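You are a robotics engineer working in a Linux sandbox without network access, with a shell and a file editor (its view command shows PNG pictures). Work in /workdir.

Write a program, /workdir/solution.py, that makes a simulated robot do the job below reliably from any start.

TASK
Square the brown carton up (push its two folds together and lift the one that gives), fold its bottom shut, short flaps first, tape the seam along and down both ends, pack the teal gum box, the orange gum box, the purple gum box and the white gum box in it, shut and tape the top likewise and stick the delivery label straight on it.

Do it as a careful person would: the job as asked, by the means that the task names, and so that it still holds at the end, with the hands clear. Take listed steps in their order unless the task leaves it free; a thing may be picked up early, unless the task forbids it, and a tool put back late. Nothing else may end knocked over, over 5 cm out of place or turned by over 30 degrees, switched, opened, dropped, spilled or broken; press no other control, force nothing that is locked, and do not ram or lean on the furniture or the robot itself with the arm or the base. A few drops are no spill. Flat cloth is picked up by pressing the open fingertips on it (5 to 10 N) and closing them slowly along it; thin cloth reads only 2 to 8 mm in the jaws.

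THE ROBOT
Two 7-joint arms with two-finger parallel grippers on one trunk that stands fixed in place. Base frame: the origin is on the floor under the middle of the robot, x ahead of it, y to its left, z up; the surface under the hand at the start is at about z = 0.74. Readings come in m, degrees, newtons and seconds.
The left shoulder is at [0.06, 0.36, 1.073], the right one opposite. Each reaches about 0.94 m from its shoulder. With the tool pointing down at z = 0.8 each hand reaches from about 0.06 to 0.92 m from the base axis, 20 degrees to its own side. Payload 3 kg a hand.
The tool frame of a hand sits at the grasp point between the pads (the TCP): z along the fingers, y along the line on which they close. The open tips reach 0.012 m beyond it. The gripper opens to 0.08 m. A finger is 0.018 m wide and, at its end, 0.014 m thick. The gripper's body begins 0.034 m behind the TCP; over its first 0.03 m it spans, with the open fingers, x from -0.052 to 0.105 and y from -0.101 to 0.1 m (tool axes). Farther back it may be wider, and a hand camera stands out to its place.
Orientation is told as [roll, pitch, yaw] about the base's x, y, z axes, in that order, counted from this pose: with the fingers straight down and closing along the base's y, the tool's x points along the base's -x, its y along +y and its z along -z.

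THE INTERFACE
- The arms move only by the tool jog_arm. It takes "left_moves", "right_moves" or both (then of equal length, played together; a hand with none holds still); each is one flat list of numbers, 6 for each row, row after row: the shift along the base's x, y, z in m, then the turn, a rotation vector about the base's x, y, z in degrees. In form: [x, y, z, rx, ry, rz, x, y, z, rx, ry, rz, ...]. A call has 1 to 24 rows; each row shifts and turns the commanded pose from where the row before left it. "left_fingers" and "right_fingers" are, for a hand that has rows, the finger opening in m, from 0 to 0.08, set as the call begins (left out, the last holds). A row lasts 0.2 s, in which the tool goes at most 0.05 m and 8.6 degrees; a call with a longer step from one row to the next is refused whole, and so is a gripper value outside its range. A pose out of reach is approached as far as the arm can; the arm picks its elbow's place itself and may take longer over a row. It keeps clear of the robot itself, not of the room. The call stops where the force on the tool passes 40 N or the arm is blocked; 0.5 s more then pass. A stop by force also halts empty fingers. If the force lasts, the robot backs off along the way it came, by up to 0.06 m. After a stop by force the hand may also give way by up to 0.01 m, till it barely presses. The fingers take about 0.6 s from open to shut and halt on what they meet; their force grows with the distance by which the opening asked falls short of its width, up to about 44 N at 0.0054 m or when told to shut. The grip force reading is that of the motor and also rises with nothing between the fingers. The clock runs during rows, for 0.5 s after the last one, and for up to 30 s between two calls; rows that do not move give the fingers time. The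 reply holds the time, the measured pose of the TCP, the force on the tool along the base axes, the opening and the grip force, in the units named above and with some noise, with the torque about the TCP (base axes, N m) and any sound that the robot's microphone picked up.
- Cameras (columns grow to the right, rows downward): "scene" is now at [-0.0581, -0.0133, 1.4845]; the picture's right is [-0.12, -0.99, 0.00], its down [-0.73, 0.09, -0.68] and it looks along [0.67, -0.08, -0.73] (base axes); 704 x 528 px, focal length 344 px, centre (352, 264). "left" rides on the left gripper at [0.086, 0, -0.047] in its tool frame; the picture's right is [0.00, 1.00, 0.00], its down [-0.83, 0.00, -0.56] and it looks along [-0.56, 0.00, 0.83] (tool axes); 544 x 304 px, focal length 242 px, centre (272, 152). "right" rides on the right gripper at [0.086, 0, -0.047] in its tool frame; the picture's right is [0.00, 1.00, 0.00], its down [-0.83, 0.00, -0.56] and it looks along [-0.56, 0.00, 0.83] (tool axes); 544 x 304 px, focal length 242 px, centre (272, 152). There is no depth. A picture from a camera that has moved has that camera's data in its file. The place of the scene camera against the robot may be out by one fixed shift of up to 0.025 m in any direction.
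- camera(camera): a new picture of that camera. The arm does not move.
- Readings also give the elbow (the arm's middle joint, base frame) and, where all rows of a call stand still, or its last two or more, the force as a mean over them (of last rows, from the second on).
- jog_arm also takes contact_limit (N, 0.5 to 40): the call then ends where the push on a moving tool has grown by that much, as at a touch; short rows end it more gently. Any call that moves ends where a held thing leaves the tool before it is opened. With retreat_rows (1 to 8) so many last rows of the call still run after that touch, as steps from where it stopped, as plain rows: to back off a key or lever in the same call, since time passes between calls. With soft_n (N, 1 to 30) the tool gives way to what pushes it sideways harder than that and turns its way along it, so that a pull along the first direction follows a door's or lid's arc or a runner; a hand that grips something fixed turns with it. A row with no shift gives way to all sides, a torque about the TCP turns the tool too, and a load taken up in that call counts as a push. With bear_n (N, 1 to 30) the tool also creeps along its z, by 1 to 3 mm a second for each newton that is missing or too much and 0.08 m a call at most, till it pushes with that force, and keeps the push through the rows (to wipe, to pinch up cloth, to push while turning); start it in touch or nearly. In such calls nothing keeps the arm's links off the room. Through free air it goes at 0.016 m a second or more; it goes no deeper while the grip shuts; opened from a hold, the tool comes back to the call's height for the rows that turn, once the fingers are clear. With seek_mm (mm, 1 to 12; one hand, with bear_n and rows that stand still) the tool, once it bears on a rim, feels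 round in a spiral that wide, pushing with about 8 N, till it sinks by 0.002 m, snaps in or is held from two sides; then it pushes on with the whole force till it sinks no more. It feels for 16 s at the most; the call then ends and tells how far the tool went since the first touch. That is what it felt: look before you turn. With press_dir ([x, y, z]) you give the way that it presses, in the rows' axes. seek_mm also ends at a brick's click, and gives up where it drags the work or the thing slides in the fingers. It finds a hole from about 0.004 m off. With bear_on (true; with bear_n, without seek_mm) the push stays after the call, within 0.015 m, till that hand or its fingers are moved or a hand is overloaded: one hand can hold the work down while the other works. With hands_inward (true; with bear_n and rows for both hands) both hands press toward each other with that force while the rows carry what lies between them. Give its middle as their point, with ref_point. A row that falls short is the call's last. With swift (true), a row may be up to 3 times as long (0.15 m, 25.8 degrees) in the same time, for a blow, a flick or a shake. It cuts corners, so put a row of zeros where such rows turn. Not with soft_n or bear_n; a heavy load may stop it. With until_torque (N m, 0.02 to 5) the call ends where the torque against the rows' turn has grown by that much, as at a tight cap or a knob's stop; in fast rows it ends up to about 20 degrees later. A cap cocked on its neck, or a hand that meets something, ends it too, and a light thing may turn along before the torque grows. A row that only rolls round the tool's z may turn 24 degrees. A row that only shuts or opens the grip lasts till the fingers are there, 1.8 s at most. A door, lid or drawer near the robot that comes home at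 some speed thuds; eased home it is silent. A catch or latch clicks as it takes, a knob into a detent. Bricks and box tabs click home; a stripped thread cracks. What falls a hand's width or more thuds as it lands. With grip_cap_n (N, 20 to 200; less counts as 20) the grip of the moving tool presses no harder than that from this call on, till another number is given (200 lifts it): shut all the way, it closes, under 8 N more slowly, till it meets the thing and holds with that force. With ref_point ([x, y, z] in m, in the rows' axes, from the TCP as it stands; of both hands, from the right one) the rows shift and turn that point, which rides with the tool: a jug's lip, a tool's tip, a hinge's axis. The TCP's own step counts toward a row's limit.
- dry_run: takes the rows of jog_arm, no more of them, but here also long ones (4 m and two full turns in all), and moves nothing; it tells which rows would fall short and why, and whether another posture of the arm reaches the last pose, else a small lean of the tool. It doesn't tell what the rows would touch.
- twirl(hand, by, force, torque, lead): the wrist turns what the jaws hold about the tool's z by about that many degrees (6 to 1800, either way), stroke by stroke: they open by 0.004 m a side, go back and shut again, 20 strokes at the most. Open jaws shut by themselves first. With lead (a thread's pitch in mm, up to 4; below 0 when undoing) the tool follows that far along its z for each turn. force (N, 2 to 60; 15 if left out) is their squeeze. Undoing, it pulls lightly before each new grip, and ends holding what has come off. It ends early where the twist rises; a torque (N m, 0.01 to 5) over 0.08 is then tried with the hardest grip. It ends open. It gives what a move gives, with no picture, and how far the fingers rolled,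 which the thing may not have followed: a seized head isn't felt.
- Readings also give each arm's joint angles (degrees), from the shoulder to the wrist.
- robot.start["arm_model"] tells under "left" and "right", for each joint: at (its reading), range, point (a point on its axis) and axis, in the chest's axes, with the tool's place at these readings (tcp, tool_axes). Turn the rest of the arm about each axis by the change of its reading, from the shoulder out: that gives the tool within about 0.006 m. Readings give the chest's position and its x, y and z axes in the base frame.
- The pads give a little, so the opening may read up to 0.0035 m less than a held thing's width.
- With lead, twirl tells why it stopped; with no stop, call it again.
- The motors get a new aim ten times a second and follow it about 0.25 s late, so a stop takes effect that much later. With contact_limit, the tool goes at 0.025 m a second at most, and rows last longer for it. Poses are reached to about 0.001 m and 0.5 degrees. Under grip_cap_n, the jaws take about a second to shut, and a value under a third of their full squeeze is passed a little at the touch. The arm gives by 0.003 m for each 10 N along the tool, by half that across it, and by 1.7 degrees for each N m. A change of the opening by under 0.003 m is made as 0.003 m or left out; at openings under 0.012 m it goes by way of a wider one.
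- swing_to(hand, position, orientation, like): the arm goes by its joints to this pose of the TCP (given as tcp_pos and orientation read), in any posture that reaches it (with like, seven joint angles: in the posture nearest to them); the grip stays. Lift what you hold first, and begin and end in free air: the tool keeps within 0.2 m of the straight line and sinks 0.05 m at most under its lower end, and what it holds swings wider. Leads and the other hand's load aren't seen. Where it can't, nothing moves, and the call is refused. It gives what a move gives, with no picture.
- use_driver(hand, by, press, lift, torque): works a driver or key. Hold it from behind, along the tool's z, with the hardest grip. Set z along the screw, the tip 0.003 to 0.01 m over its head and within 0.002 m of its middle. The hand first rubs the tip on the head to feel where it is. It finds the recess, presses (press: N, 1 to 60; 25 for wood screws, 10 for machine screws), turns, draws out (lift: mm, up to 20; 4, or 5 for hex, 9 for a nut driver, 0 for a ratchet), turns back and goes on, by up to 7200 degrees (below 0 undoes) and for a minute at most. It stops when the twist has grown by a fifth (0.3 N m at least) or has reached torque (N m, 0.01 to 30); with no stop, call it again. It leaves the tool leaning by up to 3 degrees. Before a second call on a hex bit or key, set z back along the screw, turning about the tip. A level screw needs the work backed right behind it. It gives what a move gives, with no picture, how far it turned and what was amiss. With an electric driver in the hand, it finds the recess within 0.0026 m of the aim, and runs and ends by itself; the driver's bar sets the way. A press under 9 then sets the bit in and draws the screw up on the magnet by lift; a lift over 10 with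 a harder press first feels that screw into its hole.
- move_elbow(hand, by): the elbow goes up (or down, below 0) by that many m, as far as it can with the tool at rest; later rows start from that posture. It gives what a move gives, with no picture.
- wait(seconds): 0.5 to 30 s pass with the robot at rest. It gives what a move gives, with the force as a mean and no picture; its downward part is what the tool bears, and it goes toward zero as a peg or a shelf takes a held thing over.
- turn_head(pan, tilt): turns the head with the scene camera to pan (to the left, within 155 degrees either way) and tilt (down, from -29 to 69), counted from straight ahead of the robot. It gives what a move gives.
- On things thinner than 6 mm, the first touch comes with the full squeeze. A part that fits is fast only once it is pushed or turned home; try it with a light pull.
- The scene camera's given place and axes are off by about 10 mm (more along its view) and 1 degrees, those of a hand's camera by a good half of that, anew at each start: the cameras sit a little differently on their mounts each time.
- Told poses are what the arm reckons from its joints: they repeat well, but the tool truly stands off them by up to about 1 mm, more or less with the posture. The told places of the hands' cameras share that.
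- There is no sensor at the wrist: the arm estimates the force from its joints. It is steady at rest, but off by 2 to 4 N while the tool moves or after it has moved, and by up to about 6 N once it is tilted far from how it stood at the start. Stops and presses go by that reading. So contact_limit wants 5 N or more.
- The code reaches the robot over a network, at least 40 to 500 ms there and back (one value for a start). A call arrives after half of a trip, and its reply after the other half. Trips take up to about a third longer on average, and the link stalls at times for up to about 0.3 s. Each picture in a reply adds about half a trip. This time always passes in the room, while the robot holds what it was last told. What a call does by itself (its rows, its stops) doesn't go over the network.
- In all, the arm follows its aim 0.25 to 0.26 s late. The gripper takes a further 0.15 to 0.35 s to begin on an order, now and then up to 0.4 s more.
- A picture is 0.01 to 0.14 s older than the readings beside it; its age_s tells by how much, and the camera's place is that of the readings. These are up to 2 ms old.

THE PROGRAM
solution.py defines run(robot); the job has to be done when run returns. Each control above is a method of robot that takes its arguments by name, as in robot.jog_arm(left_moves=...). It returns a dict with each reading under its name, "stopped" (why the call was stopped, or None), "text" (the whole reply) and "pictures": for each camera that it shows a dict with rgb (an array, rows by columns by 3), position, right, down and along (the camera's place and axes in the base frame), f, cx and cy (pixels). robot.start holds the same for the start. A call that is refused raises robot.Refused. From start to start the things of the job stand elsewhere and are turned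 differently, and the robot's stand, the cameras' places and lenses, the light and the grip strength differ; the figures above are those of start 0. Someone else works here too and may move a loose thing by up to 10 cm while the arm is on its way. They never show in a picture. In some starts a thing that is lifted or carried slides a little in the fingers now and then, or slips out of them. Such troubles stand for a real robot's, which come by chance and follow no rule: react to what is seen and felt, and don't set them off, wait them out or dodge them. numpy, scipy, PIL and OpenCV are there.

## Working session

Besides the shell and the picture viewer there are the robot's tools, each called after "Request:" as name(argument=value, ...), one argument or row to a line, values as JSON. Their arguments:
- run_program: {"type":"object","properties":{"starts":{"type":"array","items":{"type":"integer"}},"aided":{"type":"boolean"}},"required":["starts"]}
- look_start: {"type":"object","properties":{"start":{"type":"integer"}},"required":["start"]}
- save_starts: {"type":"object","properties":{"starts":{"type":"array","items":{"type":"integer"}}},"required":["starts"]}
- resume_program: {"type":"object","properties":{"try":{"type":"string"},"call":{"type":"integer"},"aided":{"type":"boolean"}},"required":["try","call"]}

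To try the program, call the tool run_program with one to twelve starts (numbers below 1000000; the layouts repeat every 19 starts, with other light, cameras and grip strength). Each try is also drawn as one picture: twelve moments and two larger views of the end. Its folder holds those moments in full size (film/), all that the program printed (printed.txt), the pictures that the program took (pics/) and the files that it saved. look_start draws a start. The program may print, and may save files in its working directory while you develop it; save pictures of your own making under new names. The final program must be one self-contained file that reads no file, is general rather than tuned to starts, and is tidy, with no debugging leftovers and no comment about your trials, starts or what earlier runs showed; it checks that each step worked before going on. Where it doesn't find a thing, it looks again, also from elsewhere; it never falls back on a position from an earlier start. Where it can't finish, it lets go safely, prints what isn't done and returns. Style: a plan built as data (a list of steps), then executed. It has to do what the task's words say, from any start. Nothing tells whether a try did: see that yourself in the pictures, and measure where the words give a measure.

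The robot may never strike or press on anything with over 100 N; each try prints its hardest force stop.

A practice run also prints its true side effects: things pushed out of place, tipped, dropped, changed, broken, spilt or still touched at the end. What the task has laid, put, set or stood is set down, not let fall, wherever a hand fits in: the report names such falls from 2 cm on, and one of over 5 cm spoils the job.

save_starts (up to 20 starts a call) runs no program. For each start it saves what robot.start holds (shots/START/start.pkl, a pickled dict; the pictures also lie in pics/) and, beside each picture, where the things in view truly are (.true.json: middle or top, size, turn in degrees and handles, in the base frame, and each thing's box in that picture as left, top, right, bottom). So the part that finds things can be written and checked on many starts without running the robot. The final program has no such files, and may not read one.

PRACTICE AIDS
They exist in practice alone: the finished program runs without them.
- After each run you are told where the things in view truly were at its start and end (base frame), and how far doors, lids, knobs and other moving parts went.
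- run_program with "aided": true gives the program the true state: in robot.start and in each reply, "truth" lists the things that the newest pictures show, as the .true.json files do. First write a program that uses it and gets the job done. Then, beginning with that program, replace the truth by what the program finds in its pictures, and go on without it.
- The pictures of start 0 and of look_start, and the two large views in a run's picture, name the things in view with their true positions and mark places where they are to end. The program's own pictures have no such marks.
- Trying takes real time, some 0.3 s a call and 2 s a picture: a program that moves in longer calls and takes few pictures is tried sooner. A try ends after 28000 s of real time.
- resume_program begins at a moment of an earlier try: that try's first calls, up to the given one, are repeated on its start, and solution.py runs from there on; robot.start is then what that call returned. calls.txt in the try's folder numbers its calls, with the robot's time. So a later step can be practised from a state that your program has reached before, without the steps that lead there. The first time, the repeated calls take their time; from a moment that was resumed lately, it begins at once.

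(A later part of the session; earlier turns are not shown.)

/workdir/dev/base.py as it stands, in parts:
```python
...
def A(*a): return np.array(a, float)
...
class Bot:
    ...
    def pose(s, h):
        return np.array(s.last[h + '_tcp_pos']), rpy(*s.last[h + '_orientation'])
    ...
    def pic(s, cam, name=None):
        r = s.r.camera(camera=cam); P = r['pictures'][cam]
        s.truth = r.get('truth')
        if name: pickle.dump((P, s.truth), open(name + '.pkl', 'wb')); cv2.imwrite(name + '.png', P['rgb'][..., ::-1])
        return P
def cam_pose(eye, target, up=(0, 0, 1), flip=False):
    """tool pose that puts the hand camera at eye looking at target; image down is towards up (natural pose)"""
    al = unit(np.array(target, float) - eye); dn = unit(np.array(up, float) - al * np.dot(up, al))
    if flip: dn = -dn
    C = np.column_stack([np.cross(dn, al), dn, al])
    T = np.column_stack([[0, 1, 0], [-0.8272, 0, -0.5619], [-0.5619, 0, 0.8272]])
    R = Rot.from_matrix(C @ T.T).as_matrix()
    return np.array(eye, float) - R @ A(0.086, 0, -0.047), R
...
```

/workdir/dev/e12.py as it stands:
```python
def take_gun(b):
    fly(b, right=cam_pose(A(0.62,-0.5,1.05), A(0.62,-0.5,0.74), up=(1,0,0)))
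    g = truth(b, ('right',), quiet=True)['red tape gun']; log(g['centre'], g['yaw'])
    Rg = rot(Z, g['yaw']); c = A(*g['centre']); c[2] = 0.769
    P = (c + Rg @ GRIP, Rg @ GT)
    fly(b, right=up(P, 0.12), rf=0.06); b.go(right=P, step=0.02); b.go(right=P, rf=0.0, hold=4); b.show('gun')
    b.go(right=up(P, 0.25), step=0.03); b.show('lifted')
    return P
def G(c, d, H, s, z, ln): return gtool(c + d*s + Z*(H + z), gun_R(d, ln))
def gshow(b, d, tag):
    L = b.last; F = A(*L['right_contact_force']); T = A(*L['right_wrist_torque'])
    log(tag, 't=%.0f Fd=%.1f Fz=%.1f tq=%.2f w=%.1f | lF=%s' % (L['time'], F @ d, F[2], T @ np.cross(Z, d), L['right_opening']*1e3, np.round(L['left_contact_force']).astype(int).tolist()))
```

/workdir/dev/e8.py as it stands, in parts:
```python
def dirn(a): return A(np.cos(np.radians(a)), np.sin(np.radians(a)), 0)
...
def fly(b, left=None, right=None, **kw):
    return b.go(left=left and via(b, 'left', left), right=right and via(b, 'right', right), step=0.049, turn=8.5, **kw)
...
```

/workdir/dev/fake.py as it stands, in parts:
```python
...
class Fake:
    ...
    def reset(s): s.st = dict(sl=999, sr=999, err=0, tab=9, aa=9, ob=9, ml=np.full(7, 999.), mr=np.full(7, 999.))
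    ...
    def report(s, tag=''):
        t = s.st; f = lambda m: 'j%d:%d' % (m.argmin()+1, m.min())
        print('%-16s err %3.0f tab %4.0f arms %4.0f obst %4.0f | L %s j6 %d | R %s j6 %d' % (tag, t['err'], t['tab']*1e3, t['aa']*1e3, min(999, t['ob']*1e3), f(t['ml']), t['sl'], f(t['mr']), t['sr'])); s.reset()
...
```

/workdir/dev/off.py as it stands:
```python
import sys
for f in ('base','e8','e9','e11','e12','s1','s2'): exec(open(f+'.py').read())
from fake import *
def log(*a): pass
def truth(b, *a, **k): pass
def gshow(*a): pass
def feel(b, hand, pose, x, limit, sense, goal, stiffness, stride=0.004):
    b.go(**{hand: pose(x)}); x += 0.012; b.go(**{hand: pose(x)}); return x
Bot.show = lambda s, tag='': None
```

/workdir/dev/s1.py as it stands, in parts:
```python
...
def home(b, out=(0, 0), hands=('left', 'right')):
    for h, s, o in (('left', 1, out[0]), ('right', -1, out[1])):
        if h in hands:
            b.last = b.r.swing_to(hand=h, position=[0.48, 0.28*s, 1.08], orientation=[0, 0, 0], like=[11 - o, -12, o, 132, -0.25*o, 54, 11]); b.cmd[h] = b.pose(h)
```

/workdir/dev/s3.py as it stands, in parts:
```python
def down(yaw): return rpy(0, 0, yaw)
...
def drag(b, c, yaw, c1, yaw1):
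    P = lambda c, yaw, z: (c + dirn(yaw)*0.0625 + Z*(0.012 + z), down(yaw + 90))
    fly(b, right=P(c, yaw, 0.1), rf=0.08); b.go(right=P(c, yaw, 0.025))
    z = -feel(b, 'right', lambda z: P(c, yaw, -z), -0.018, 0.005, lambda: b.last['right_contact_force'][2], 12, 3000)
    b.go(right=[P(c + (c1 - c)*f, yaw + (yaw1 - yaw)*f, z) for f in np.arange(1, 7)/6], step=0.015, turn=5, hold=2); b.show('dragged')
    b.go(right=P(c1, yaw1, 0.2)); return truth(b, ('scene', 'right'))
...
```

View /workdir/v/m.png

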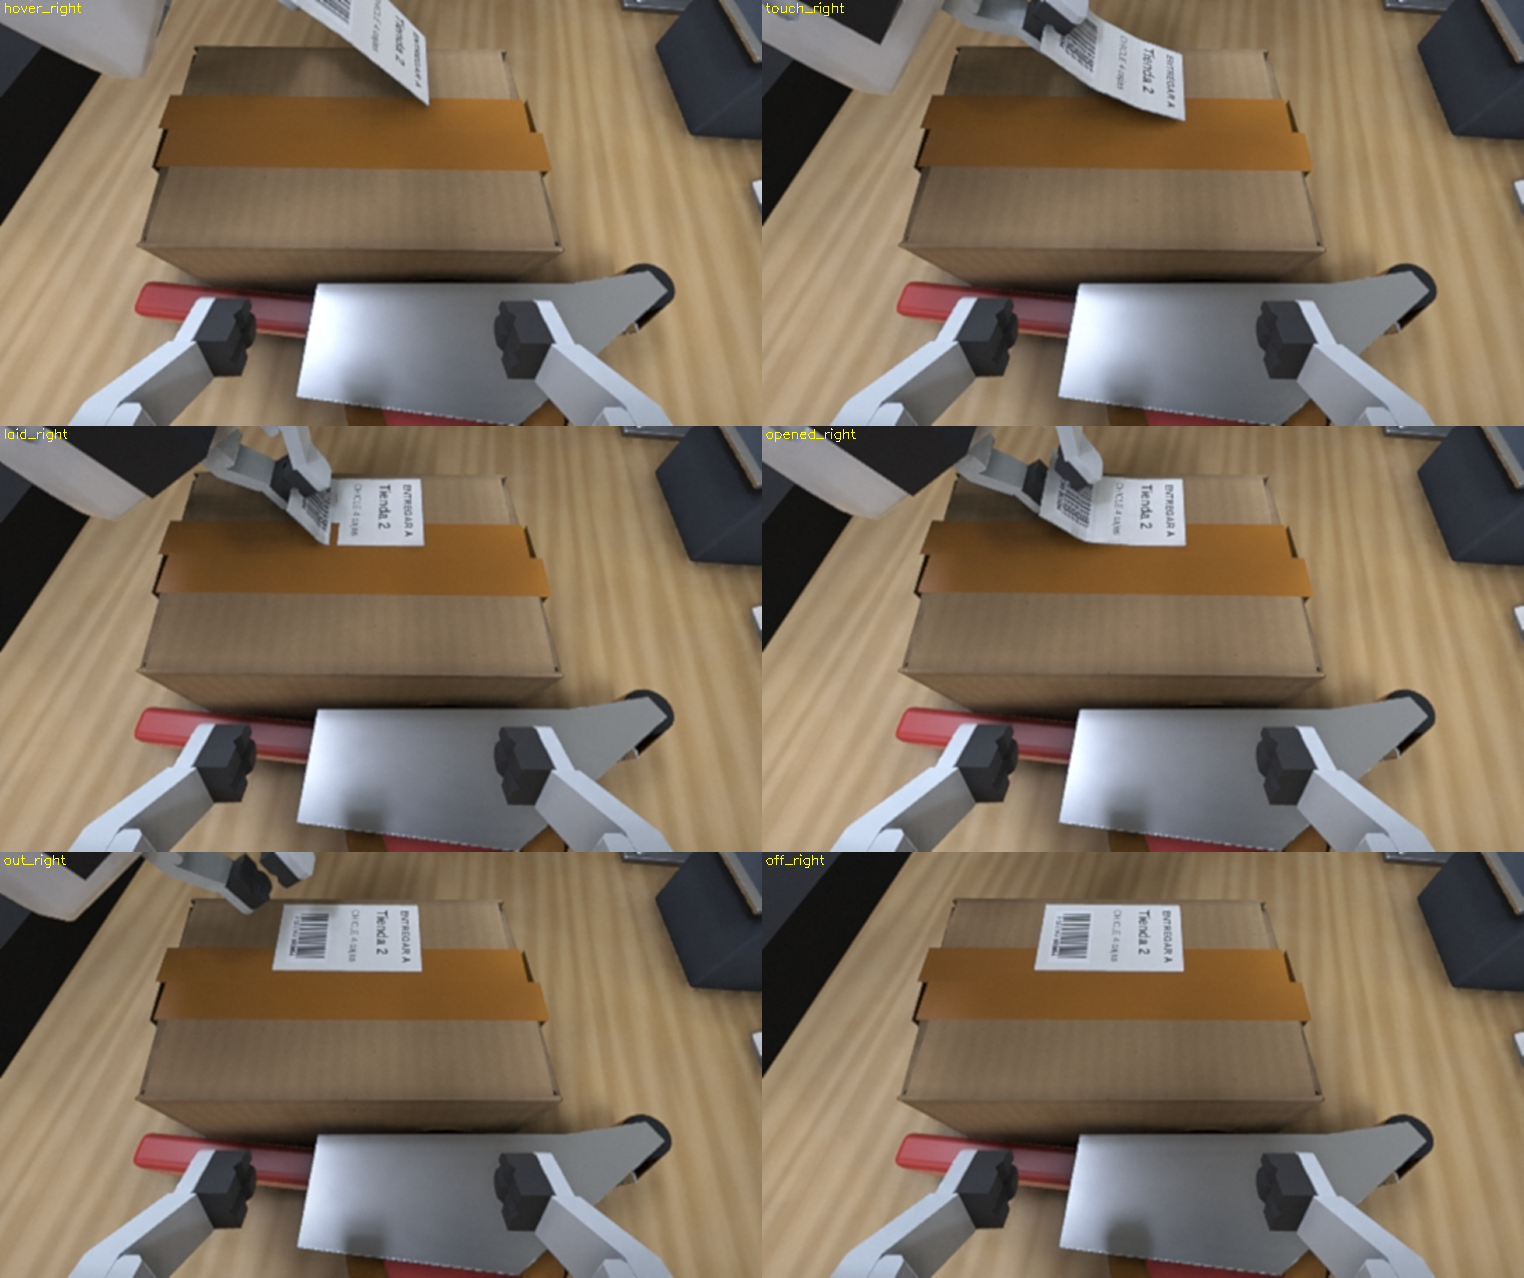

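View /workdir/runs/038_start12/film.png

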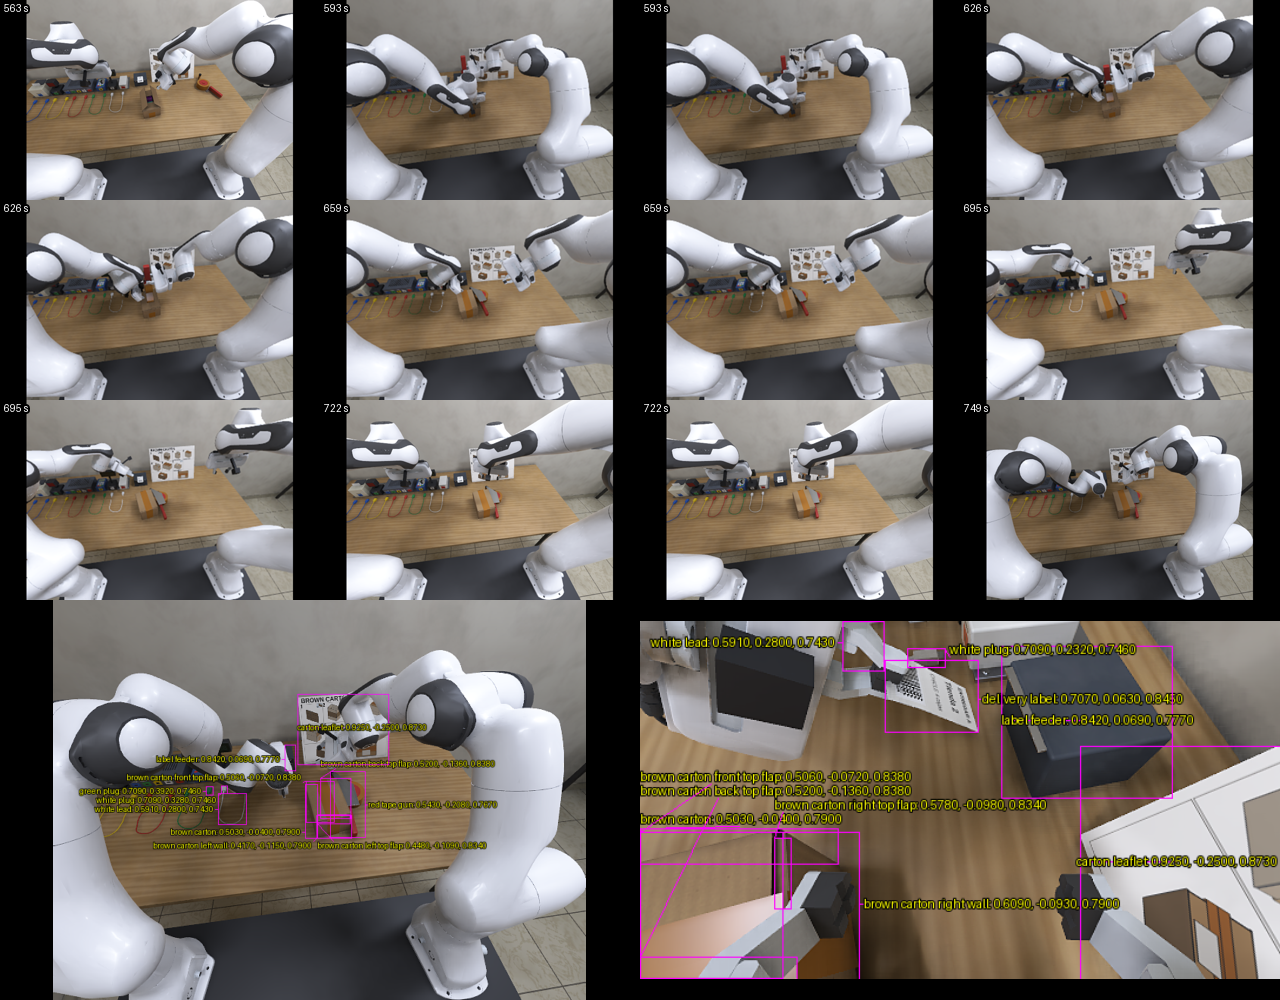

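```bash
cd /workdir; ls runs/038_start12 runs/038_start12/film runs/038_start12/pics | head -60; sed -n '340,395p' runs/038_start12/calls.txt | tr '\n' ';'; cat runs/038_start12/printed.txt | head
```

```text
runs/038_start12:
calls.txt
film
film.png
log.txt
peel0_right.pkl
peel0_right.png
peel1_right.pkl
peel1_right.png
peel2_right.pkl
peel2_right.png
peel3_right.pkl
peel3_right.png
pics
pinched_right.pkl
pinched_right.png
printed.txt
round_right.pkl
round_right.png
solution.py

runs/038_start12/film:
00_563s.png
01_593s.png
02_593s.png
03_626s.png
04_626s.png
05_659s.png
06_659s.png
07_695s.png
08_695s.png
09_722s.png
10_722s.png
11_749s.png

runs/038_start12/pics:
449_scene.json
449_scene.png
450_right.json
450_right.png
457_right.json
457_right.png
459_right.json
459_right.png
461_right.json
461_right.png
463_right.json
463_right.png
465_right.json
465_right.png
467_right.json
467_right.png
340 620.4 s camera;341 623.6 s jog_arm;342 626.0 s jog_arm;343 627.4 s jog_arm;344 628.8 s jog_arm;345 631.2 s jog_arm;346 634.0 s jog_arm;347 634.1 s camera;348 639.8 s jog_arm;349 640.8 s jog_arm;350 642.2 s jog_arm;351 643.6 s jog_arm;352 645.1 s jog_arm;353 646.3 s jog_arm;354 647.5 s jog_arm;355 649.9 s jog_arm;356 650.0 s camera;357 651.8 s jog_arm;358 652.0 s camera;359 653.8 s jog_arm;360 653.9 s camera;361 656.0 s jog_arm;362 657.2 s jog_arm;363 657.3 s camera;364 659.3 s jog_arm;365 661.1 s jog_arm;366 662.9 s jog_arm;367 664.9 s jog_arm;368 666.9 s jog_arm;369 670.1 s swing_to;370 672.4 s swing_to;371 674.2 s jog_arm;372 677.3 s jog_arm;373 677.4 s camera;374 683.0 s jog_arm;375 684.8 s jog_arm;376 684.9 s camera;377 690.7 s jog_arm;378 694.9 s jog_arm;379 695.0 s camera;380 698.9 s jog_arm;381 699.0 s camera;382 703.0 s swing_to;383 704.3 s swing_to;384 707.3 s jog_arm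;385 708.5 s jog_arm;386 710.1 s jog_arm;387 711.5 s jog_arm;388 712.9 s jog_arm;389 714.1 s jog_arm;390 715.5 s jog_arm;391 716.7 s jog_arm;392 720.1 s jog_arm;393 721.9 s jog_arm;394 722.2 s camera;395 722.3 s camera;
```

```bash
cd /workdir; paste <(sed -n '300,370p' runs/037_start12/calls.txt) <(sed -n '300,370p' runs/038_start12/calls.txt) | awk '{d=$2-$6; if (d!=p) print; p=d}'; d=runs/038_start12/film; python3 - <<'E'
import cv2,numpy as np
d='/workdir/runs/038_start12/film/'
ims=[cv2.imread(d+f) for f in ('04_626s.png','05_659s.png','07_695s.png')]
print(ims[0].shape)
h,w=ims[0].shape[:2]
cv2.imwrite('/workdir/v/m.png',np.hstack([cv2.resize(i[int(h*.15):int(h*.7),int(w*.3):int(w*.75)],None,fx=1.8*704/w,fy=1.8*704/w) for i in ims]))
E
```

```text
338 616.9 s jog_arm	338 616.7 s jog_arm
339 620.5 s jog_arm	339 620.3 s jog_arm
341 623.6 s jog_arm	341 623.6 s jog_arm
347 634.2 s camera	347 634.1 s camera
348 639.8 s jog_arm	348 639.8 s jog_arm
349 640.9 s jog_arm	349 640.8 s jog_arm
350 642.3 s jog_arm	350 642.2 s jog_arm
351 643.7 s jog_arm	351 643.6 s jog_arm
352 645.1 s jog_arm	352 645.1 s jog_arm
357 651.9 s jog_arm	357 651.8 s jog_arm
358 652.0 s camera	358 652.0 s camera
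359 653.9 s jog_arm	359 653.8 s jog_arm
361 656.0 s jog_arm	361 656.0 s jog_arm
364 661.8 s jog_arm	364 659.3 s jog_arm
367 667.2 s jog_arm	367 664.9 s jog_arm
368 669.1 s jog_arm	368 666.9 s jog_arm
369 672.3 s swing_to	369 670.1 s swing_to
370 674.3 s swing_to	370 672.4 s swing_to
(400, 640, 3)
```

View /workdir/v/m.png

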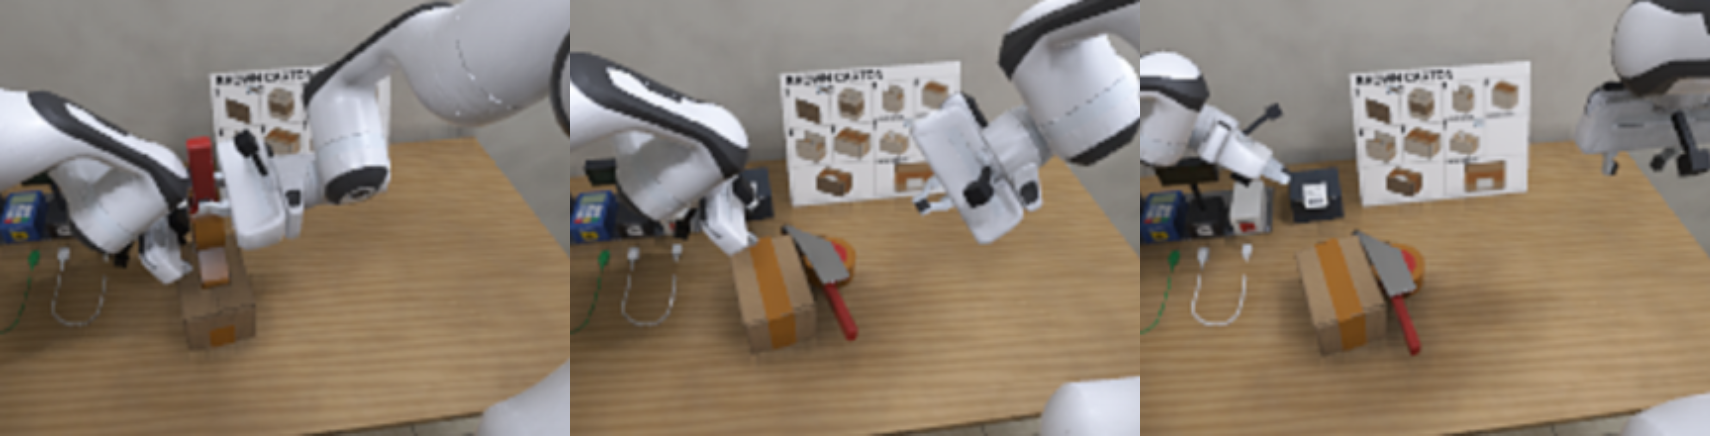

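```bash
cd /workdir
cd dev; cat > r29.py <<'E'
SURVEY = {'left': [((0.52, 0.12, 1.14), (0.62, 0.10), 0), ((0.58, 0.32, 1.10), (0.62, 0.10), -90), ((0.64, 0.18, 1.08), (0.62, 0.10), -135), ((0.40, 0.14, 1.06), (0.64, 0.10), 0)],
          'right': [((0.52, -0.30, 1.14), (0.62, -0.28), 0), ((0.58, -0.50, 1.10), (0.62, -0.28), 90), ((0.64, -0.36, 1.08), (0.62, -0.28), 135), ((0.40, -0.32, 1.06), (0.64, -0.28), 0)]}
def view(eye, tgt, yaw): return cam_pose(A(*eye), A(*tgt, 0.74), up=dirn(yaw))
def run(robot):
    b = Bot(robot); D = {}; T = {t['name']: t for t in robot.start.get('truth', [])}; home(b)
    def snap(h, name):
        P = b.pic(h); D[name] = (P, b.pose(h) if h != 'scene' else None, b.truth)
        for t in b.truth or []: T.setdefault(t['name'], t)
    for k in (3, 0, 1, 2):
        fly(b, **{h: view(*SURVEY[h][k]) for h in SURVEY}, hold=1)
        for h in SURVEY: snap(h, h + str(k))
    g = T.get('red tape gun', dict(centre=[0.68, -0.46], yaw=0)); l = T['delivery label']; d = dirn(l['yaw'] + 90); c = A(*l['centre']); gc = A(*g['centre'][:2], 0.74)
    fly(b, left=cam_pose(c - d*0.13 + Z*0.19, c - d*0.02, up=d), right=cam_pose(gc - dirn(g['yaw'])*0.1 + Z*0.29, gc, up=dirn(g['yaw'])), hold=1)
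    snap('left', 'label'); snap('right', 'gun')
    fly(b, right=(A(0.35, -0.6, 1.1), down(0)))
    for n in ('teal', 'orange', 'purple', 'white'):
        t = T.get(n + ' gum box')
        if t:
            c = A(*t['centre']); fly(b, left=(A(min(c[0], 0.7), c[1], 0.92), down(0)), hold=1); snap('left', n)
    fly(b, left=(A(0.35, 0.6, 1.1), down(0)), hold=1); snap('scene', 'scene')
    pickle.dump((D, robot.start['arm_model']), open('survey.pkl', 'wb'))
E
cat > t8.py <<'E'
exec(open('off.py').read()); exec(open('s3.py').read()); exec(open('r29.py').read())
r=Fake(); b=Bot(r); home(b); r.reset()
for k in (3,0,1,2):
    fly(b, **{h: view(*SURVEY[h][k]) for h in SURVEY}); r.report(str(k)); print(b.cmd['left'][0], b.cmd['left'][1][:,2])
E
python3 t8.py; cat base.py e8.py e9.py e11.py e12.py s1.py s2.py s3.py r29.py > ../solution.py; python3 -c "import cv2,scipy,numpy;print(cv2.__version__,scipy.__version__,numpy.__version__, cv2.SIFT_create())"
```

```text
3                err   0 tab  298 arms  259 obst  999 | L j4:33 j6 45 | R j4:26 j6 47
[0.4879 0.1346 1.0171] [ 0.0431 -0.1239 -0.9914]
0                err   0 tab  307 arms  215 obst  999 | L j4:41 j6 51 | R j4:33 j6 53
[0.5845 0.1163 1.0663] [-0.3448 -0.0469 -0.9375]
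1                err   0 tab  331 arms  232 obst  999 | L j4:47 j6 50 | R j4:44 j6 48
[0.5857 0.2365 1.049 ] [ 0.1103  0.0508 -0.9926]
2                err   0 tab  275 arms  230 obst  999 | L j4:46 j6 39 | R j4:36 j6 27
[0.6032 0.1299 1.0042] [ 0.3518  0.19   -0.9166]
4.12.0 1.16.1 2.3.5 < cv2.SIFT 0x7f767f0ad7f0>
```

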